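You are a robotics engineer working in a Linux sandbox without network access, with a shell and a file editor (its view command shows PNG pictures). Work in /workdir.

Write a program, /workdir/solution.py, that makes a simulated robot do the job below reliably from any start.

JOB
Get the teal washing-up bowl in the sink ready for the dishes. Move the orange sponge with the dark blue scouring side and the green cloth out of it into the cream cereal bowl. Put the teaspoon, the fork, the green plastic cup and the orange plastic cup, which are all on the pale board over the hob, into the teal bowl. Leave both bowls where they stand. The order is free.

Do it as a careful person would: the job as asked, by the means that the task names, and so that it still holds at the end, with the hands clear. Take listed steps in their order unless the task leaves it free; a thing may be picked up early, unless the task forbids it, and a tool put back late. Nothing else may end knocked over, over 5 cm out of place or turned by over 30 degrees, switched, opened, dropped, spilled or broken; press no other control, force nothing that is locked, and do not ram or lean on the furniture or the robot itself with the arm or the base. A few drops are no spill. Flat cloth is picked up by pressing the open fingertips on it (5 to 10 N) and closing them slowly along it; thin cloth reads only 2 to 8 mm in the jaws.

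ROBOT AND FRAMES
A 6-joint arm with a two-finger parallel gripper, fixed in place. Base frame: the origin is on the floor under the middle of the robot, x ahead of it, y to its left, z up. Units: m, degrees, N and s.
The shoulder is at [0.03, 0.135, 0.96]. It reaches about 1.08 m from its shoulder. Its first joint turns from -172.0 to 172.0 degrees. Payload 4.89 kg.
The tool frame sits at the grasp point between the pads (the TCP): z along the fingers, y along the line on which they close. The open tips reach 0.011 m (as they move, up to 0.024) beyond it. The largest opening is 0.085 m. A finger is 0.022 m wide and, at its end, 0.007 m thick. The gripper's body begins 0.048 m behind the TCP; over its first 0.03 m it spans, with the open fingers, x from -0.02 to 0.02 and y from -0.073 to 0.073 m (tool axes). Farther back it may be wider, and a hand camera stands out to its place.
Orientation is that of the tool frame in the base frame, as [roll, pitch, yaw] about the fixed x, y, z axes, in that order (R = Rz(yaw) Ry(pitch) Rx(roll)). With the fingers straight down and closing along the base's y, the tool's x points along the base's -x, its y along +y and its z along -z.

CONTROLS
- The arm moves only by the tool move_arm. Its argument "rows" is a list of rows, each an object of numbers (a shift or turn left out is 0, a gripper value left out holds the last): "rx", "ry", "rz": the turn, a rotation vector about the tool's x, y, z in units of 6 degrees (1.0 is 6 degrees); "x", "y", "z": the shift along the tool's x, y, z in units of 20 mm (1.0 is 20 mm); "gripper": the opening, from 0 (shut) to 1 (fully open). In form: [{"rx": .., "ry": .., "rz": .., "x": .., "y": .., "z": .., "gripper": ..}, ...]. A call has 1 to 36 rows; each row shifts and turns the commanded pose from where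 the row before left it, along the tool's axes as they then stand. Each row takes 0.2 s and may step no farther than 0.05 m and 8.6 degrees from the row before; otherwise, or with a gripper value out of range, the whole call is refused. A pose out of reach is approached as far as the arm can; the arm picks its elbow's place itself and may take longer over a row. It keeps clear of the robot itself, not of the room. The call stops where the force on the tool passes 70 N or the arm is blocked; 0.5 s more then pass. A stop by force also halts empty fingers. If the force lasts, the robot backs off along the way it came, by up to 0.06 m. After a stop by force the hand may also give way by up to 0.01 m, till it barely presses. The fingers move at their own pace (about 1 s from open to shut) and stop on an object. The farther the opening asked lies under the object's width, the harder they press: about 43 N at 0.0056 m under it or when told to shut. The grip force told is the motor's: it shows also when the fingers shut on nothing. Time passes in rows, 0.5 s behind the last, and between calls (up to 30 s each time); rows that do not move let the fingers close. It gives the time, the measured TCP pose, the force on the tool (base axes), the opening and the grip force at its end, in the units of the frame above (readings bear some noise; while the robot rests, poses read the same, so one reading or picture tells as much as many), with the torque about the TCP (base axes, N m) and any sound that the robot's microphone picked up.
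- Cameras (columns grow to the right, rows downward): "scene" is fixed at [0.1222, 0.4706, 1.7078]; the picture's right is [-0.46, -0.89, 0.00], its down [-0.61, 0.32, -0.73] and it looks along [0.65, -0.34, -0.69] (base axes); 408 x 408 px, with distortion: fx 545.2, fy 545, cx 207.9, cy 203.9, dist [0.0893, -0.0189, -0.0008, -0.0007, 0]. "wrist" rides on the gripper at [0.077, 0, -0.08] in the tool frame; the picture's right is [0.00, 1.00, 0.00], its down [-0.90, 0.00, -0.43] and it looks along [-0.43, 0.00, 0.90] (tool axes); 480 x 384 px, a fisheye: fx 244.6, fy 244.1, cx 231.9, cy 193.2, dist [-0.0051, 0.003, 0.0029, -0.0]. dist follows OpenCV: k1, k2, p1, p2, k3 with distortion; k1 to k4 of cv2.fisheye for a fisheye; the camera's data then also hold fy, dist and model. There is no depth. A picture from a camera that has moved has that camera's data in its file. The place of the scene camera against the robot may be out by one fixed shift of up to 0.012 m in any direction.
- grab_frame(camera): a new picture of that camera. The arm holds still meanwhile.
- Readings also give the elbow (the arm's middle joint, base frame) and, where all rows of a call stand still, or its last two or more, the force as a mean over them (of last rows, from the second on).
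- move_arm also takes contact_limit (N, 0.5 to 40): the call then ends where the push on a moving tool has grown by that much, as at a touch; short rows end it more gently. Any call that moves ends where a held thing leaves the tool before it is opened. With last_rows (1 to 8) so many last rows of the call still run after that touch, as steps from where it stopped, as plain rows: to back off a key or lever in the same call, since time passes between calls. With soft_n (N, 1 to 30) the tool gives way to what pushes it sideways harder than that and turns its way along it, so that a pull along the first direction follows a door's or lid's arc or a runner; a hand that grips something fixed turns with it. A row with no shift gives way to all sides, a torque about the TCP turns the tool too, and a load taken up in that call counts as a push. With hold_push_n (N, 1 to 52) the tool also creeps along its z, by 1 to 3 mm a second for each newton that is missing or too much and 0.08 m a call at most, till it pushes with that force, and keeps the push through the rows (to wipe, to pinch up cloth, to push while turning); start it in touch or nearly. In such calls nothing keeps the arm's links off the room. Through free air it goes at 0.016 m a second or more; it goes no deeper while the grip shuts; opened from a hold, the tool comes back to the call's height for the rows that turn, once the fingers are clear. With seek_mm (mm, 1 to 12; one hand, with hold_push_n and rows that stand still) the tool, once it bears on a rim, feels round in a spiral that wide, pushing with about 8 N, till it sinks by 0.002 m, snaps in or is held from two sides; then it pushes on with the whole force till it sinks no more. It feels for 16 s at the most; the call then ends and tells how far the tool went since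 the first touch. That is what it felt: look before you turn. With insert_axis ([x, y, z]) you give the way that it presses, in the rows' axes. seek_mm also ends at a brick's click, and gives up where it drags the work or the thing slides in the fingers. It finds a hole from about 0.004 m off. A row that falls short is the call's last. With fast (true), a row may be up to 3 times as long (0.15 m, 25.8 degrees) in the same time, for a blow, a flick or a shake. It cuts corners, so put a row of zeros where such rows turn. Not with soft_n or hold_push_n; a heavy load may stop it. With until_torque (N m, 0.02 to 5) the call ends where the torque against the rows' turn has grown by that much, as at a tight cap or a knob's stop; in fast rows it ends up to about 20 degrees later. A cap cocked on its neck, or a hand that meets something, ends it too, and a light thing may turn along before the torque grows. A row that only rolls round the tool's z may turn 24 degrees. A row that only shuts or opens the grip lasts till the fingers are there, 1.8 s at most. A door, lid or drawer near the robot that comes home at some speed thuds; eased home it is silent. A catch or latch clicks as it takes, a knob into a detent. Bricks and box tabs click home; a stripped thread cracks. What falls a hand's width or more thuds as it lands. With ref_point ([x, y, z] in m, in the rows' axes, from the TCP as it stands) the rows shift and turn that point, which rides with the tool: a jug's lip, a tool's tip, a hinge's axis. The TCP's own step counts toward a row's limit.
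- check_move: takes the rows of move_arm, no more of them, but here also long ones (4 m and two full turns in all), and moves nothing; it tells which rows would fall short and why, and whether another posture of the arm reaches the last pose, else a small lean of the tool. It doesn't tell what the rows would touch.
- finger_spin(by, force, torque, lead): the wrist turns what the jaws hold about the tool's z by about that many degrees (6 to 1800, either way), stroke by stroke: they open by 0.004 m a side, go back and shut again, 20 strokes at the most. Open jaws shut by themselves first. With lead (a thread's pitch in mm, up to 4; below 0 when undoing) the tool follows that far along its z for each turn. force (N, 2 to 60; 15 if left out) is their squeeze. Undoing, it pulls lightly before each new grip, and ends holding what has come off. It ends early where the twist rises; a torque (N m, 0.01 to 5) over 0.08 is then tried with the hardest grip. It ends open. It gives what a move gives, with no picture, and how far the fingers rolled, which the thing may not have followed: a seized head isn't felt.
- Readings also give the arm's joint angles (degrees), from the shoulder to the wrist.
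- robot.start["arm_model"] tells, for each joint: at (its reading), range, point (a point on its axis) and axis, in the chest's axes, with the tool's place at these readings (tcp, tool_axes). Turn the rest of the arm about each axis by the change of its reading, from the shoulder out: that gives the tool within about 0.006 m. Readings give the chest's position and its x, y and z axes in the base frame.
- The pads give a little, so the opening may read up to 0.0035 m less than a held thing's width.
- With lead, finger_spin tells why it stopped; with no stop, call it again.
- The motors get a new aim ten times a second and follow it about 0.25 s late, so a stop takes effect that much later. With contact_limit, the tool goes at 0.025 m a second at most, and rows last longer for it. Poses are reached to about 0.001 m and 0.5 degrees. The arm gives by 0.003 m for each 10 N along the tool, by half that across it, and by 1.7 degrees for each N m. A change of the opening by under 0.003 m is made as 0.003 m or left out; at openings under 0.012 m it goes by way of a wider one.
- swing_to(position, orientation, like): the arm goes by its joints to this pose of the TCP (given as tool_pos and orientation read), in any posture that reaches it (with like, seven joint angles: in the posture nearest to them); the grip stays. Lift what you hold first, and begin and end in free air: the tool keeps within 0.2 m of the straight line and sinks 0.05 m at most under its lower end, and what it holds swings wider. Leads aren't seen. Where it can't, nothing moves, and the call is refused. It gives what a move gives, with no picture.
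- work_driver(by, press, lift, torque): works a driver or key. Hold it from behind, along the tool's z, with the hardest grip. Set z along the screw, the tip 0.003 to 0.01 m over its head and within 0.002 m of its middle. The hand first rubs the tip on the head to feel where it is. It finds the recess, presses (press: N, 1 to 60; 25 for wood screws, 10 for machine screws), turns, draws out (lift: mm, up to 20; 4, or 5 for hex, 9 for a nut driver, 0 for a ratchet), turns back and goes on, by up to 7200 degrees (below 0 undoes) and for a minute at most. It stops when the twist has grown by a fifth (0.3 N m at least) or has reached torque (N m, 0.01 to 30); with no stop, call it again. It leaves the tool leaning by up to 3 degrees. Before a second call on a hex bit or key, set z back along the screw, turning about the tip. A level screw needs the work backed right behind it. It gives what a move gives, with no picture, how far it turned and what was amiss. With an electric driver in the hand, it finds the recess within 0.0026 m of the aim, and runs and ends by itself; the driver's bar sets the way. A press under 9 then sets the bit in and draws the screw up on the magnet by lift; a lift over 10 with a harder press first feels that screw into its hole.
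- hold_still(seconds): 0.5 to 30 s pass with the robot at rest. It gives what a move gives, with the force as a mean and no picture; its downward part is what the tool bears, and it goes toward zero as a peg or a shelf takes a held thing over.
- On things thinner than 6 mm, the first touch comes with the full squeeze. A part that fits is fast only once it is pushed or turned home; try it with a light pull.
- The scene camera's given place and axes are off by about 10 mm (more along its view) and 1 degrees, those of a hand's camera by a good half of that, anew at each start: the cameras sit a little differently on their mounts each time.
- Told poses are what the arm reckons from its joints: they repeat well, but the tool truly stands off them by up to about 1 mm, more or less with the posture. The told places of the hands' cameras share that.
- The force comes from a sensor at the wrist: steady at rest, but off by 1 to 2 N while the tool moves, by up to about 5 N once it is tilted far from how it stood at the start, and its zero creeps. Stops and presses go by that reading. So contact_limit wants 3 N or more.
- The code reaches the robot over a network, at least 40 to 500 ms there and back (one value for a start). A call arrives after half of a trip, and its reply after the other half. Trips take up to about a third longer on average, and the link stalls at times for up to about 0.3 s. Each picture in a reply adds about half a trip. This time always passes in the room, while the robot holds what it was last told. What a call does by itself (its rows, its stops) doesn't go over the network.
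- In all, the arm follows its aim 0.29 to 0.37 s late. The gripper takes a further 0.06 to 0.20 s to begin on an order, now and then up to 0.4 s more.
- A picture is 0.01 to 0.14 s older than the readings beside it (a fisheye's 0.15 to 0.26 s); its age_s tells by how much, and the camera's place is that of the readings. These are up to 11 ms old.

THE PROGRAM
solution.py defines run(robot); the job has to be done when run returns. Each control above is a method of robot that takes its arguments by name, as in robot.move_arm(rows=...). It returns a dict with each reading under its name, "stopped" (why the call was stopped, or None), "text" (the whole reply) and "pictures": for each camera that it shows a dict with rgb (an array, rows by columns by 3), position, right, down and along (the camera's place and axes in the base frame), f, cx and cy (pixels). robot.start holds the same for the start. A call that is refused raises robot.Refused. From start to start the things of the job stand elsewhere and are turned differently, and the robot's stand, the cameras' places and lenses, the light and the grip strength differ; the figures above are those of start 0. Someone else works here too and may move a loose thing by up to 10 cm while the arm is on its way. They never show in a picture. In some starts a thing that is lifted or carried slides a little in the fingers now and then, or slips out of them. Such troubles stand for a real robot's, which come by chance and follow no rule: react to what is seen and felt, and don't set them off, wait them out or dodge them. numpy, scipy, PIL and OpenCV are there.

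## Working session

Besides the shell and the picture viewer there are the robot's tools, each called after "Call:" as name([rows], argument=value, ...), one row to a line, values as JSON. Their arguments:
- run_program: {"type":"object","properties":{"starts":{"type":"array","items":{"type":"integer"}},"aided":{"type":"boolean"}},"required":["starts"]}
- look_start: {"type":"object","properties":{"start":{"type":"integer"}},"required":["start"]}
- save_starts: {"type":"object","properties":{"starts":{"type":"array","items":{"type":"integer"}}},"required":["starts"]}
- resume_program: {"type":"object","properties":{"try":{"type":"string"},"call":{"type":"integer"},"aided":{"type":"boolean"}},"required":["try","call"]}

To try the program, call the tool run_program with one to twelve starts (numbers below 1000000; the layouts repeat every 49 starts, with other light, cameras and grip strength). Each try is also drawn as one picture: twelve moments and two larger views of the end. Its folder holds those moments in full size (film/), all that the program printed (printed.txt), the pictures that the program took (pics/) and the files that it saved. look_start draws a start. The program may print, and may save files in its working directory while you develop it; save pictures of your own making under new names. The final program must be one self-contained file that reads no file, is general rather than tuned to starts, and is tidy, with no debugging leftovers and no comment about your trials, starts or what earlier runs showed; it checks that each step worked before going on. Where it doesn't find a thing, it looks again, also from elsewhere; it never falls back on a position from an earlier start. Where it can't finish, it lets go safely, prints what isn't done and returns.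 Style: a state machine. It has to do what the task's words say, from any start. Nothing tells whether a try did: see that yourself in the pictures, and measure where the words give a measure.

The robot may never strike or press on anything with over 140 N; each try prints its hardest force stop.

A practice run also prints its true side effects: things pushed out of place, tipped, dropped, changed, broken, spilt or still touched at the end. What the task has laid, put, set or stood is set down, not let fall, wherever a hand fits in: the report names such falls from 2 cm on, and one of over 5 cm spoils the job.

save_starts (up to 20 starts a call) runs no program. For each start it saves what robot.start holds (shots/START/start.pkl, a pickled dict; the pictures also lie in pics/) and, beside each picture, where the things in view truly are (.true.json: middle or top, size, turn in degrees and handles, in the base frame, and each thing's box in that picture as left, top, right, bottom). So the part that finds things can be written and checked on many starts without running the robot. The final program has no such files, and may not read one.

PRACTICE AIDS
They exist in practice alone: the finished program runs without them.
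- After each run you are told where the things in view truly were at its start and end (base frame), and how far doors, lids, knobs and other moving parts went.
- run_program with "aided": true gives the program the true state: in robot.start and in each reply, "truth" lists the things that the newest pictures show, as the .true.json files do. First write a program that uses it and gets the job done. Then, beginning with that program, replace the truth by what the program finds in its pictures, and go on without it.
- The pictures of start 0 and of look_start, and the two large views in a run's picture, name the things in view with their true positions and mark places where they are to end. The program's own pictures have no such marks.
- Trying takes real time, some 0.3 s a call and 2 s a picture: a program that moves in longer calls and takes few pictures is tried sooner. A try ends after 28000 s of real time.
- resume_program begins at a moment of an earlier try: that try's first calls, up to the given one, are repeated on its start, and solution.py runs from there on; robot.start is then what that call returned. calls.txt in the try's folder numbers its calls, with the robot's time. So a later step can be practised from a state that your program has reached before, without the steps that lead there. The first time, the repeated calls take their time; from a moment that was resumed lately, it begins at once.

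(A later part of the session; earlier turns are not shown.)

View /workdir/runs/050_start3453/film.png

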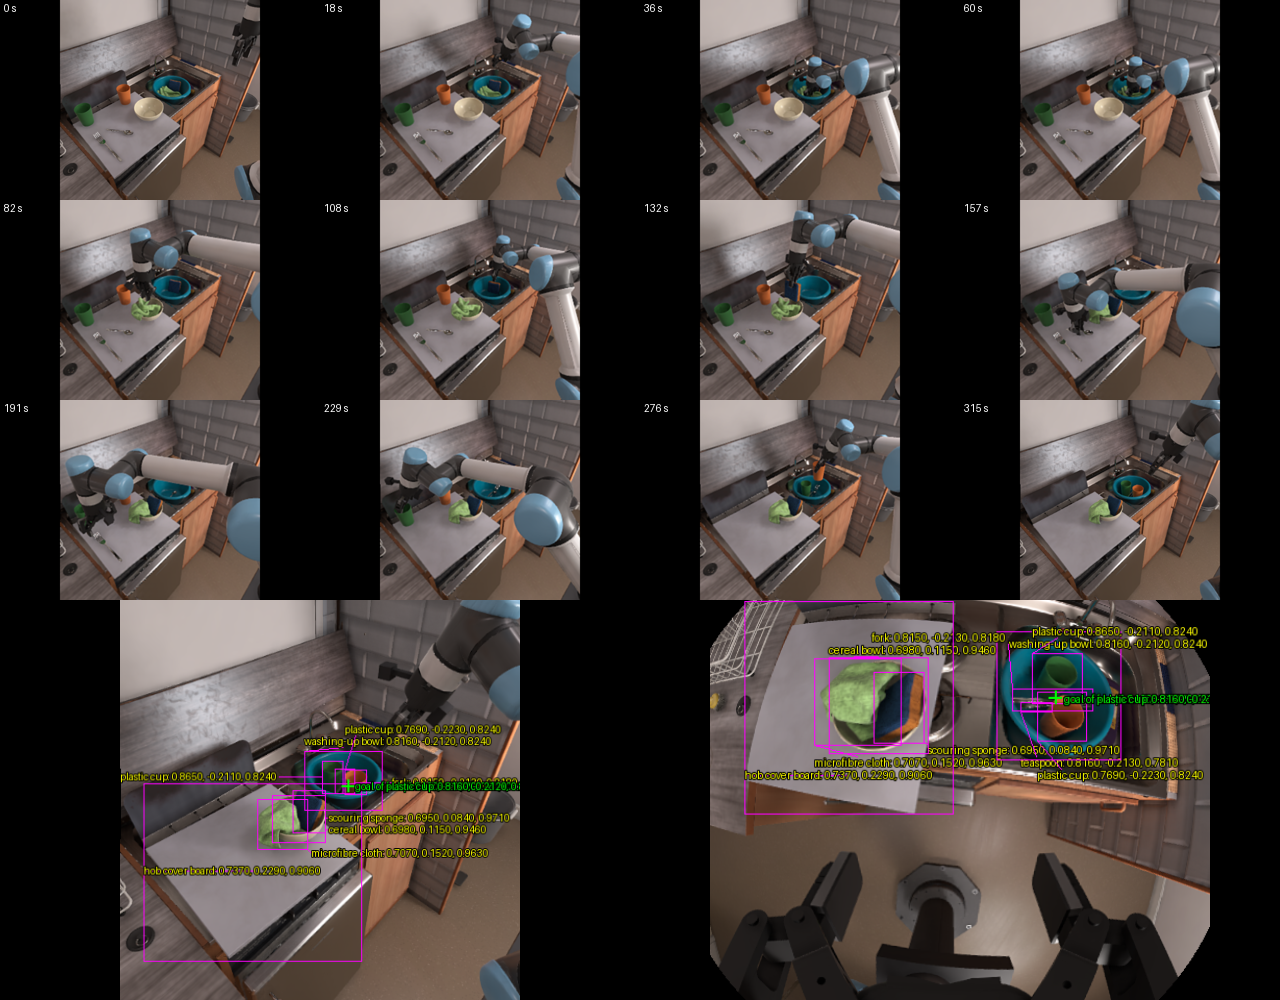

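```bash
cd /workdir && ls runs/050_start3453/pics | tail -6 && python - <<'E'
from PIL import Image, ImageDraw
import glob
ds=sorted(glob.glob('runs/050_*'))
W,H=520,300
a=Image.new('RGB',(W*3,H*4)); b=Image.new('RGB',(400*4,400*3))
for i,d in enumerate(ds):
    f=sorted(glob.glob(d+'/pics/*wrist.png'))[-1]
    im=Image.open(f).convert('RGB').crop((60,0,460,230)).resize((W,H),Image.LANCZOS)
    ImageDraw.Draw(im).text((4,4),d[-4:],fill=(255,255,0)); a.paste(im,(W*(i%3),H*(i//3)))
    g=sorted(glob.glob(d+'/film/*.png'))[-1]
    im=Image.open(g).convert('RGB').crop((200,90,460,350)).resize((400,400),Image.LANCZOS)
    ImageDraw.Draw(im).text((4,4),d[-4:],fill=(255,255,0)); b.paste(im,(400*(i%4),400*(i//4)))
a.save('viz/end050_wrist.png'); b.save('viz/end050_scene.png')
E
```

```text
177_wrist.json
177_wrist.png
179_wrist.json
179_wrist.png
181_wrist.json
181_wrist.png
```

View /workdir/viz/end050_wrist.png

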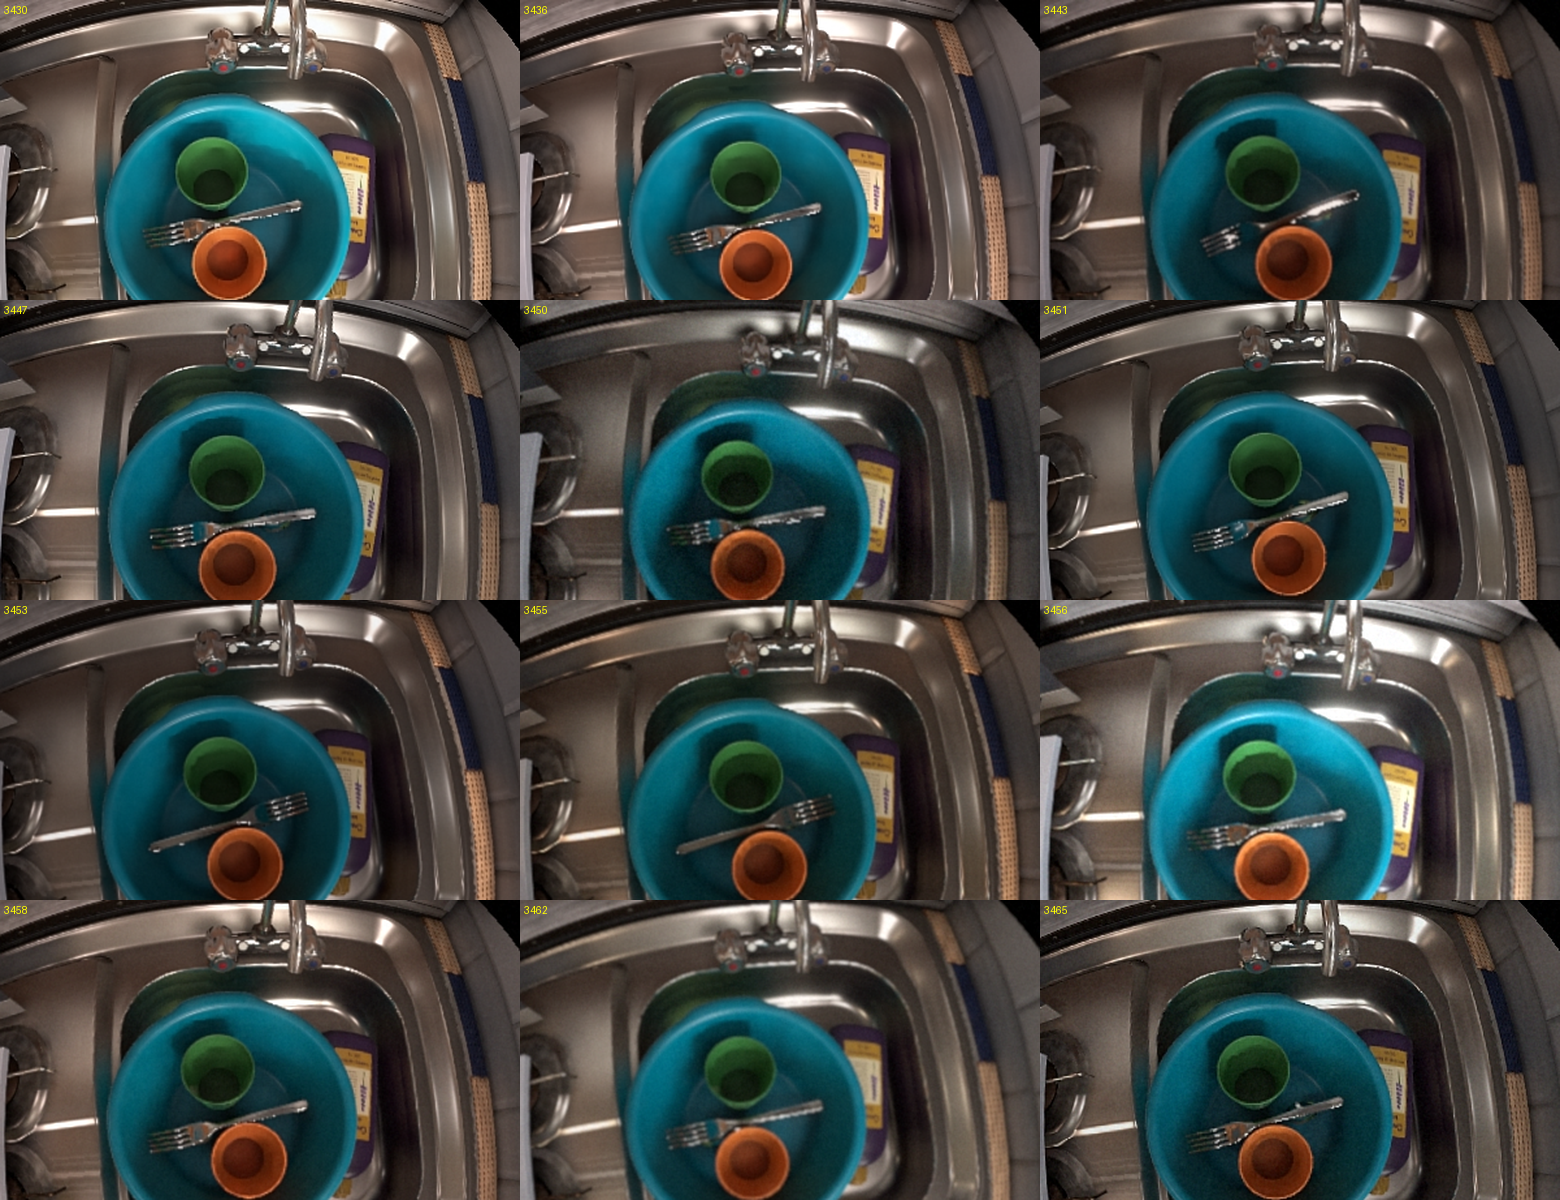

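View /workdir/viz/end050_scene.png

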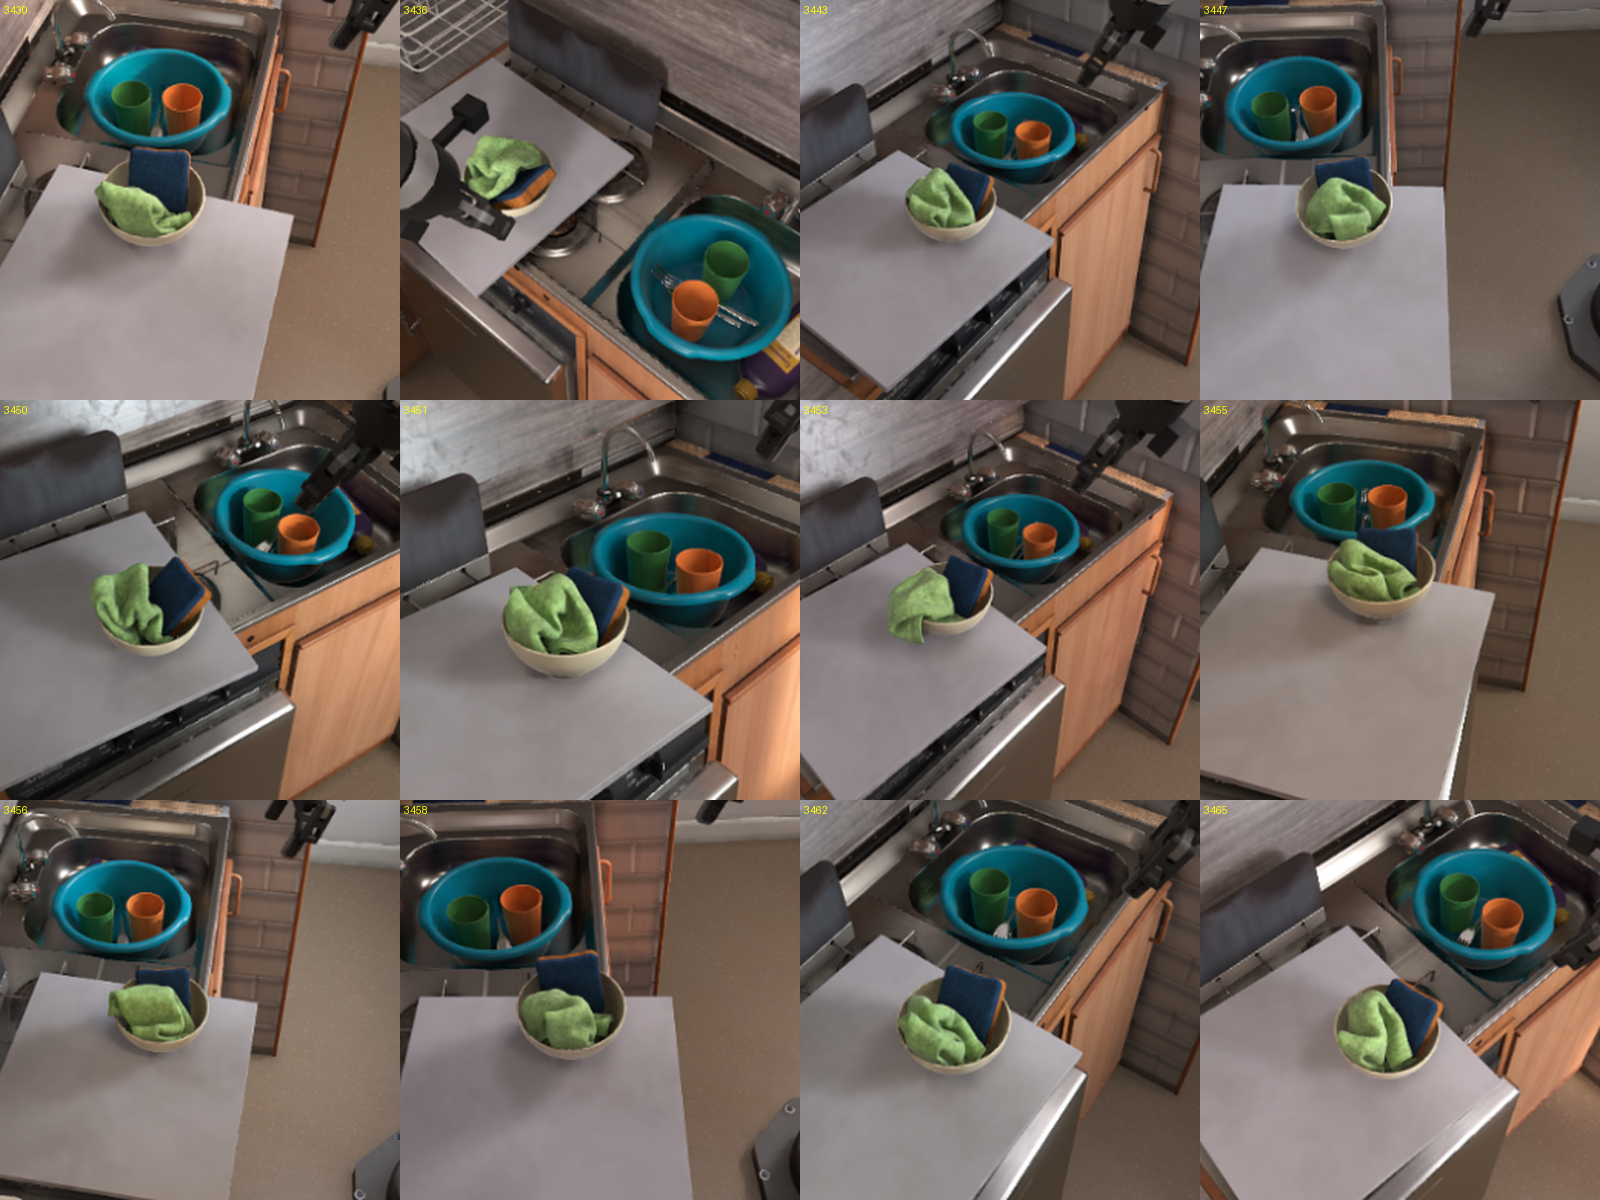

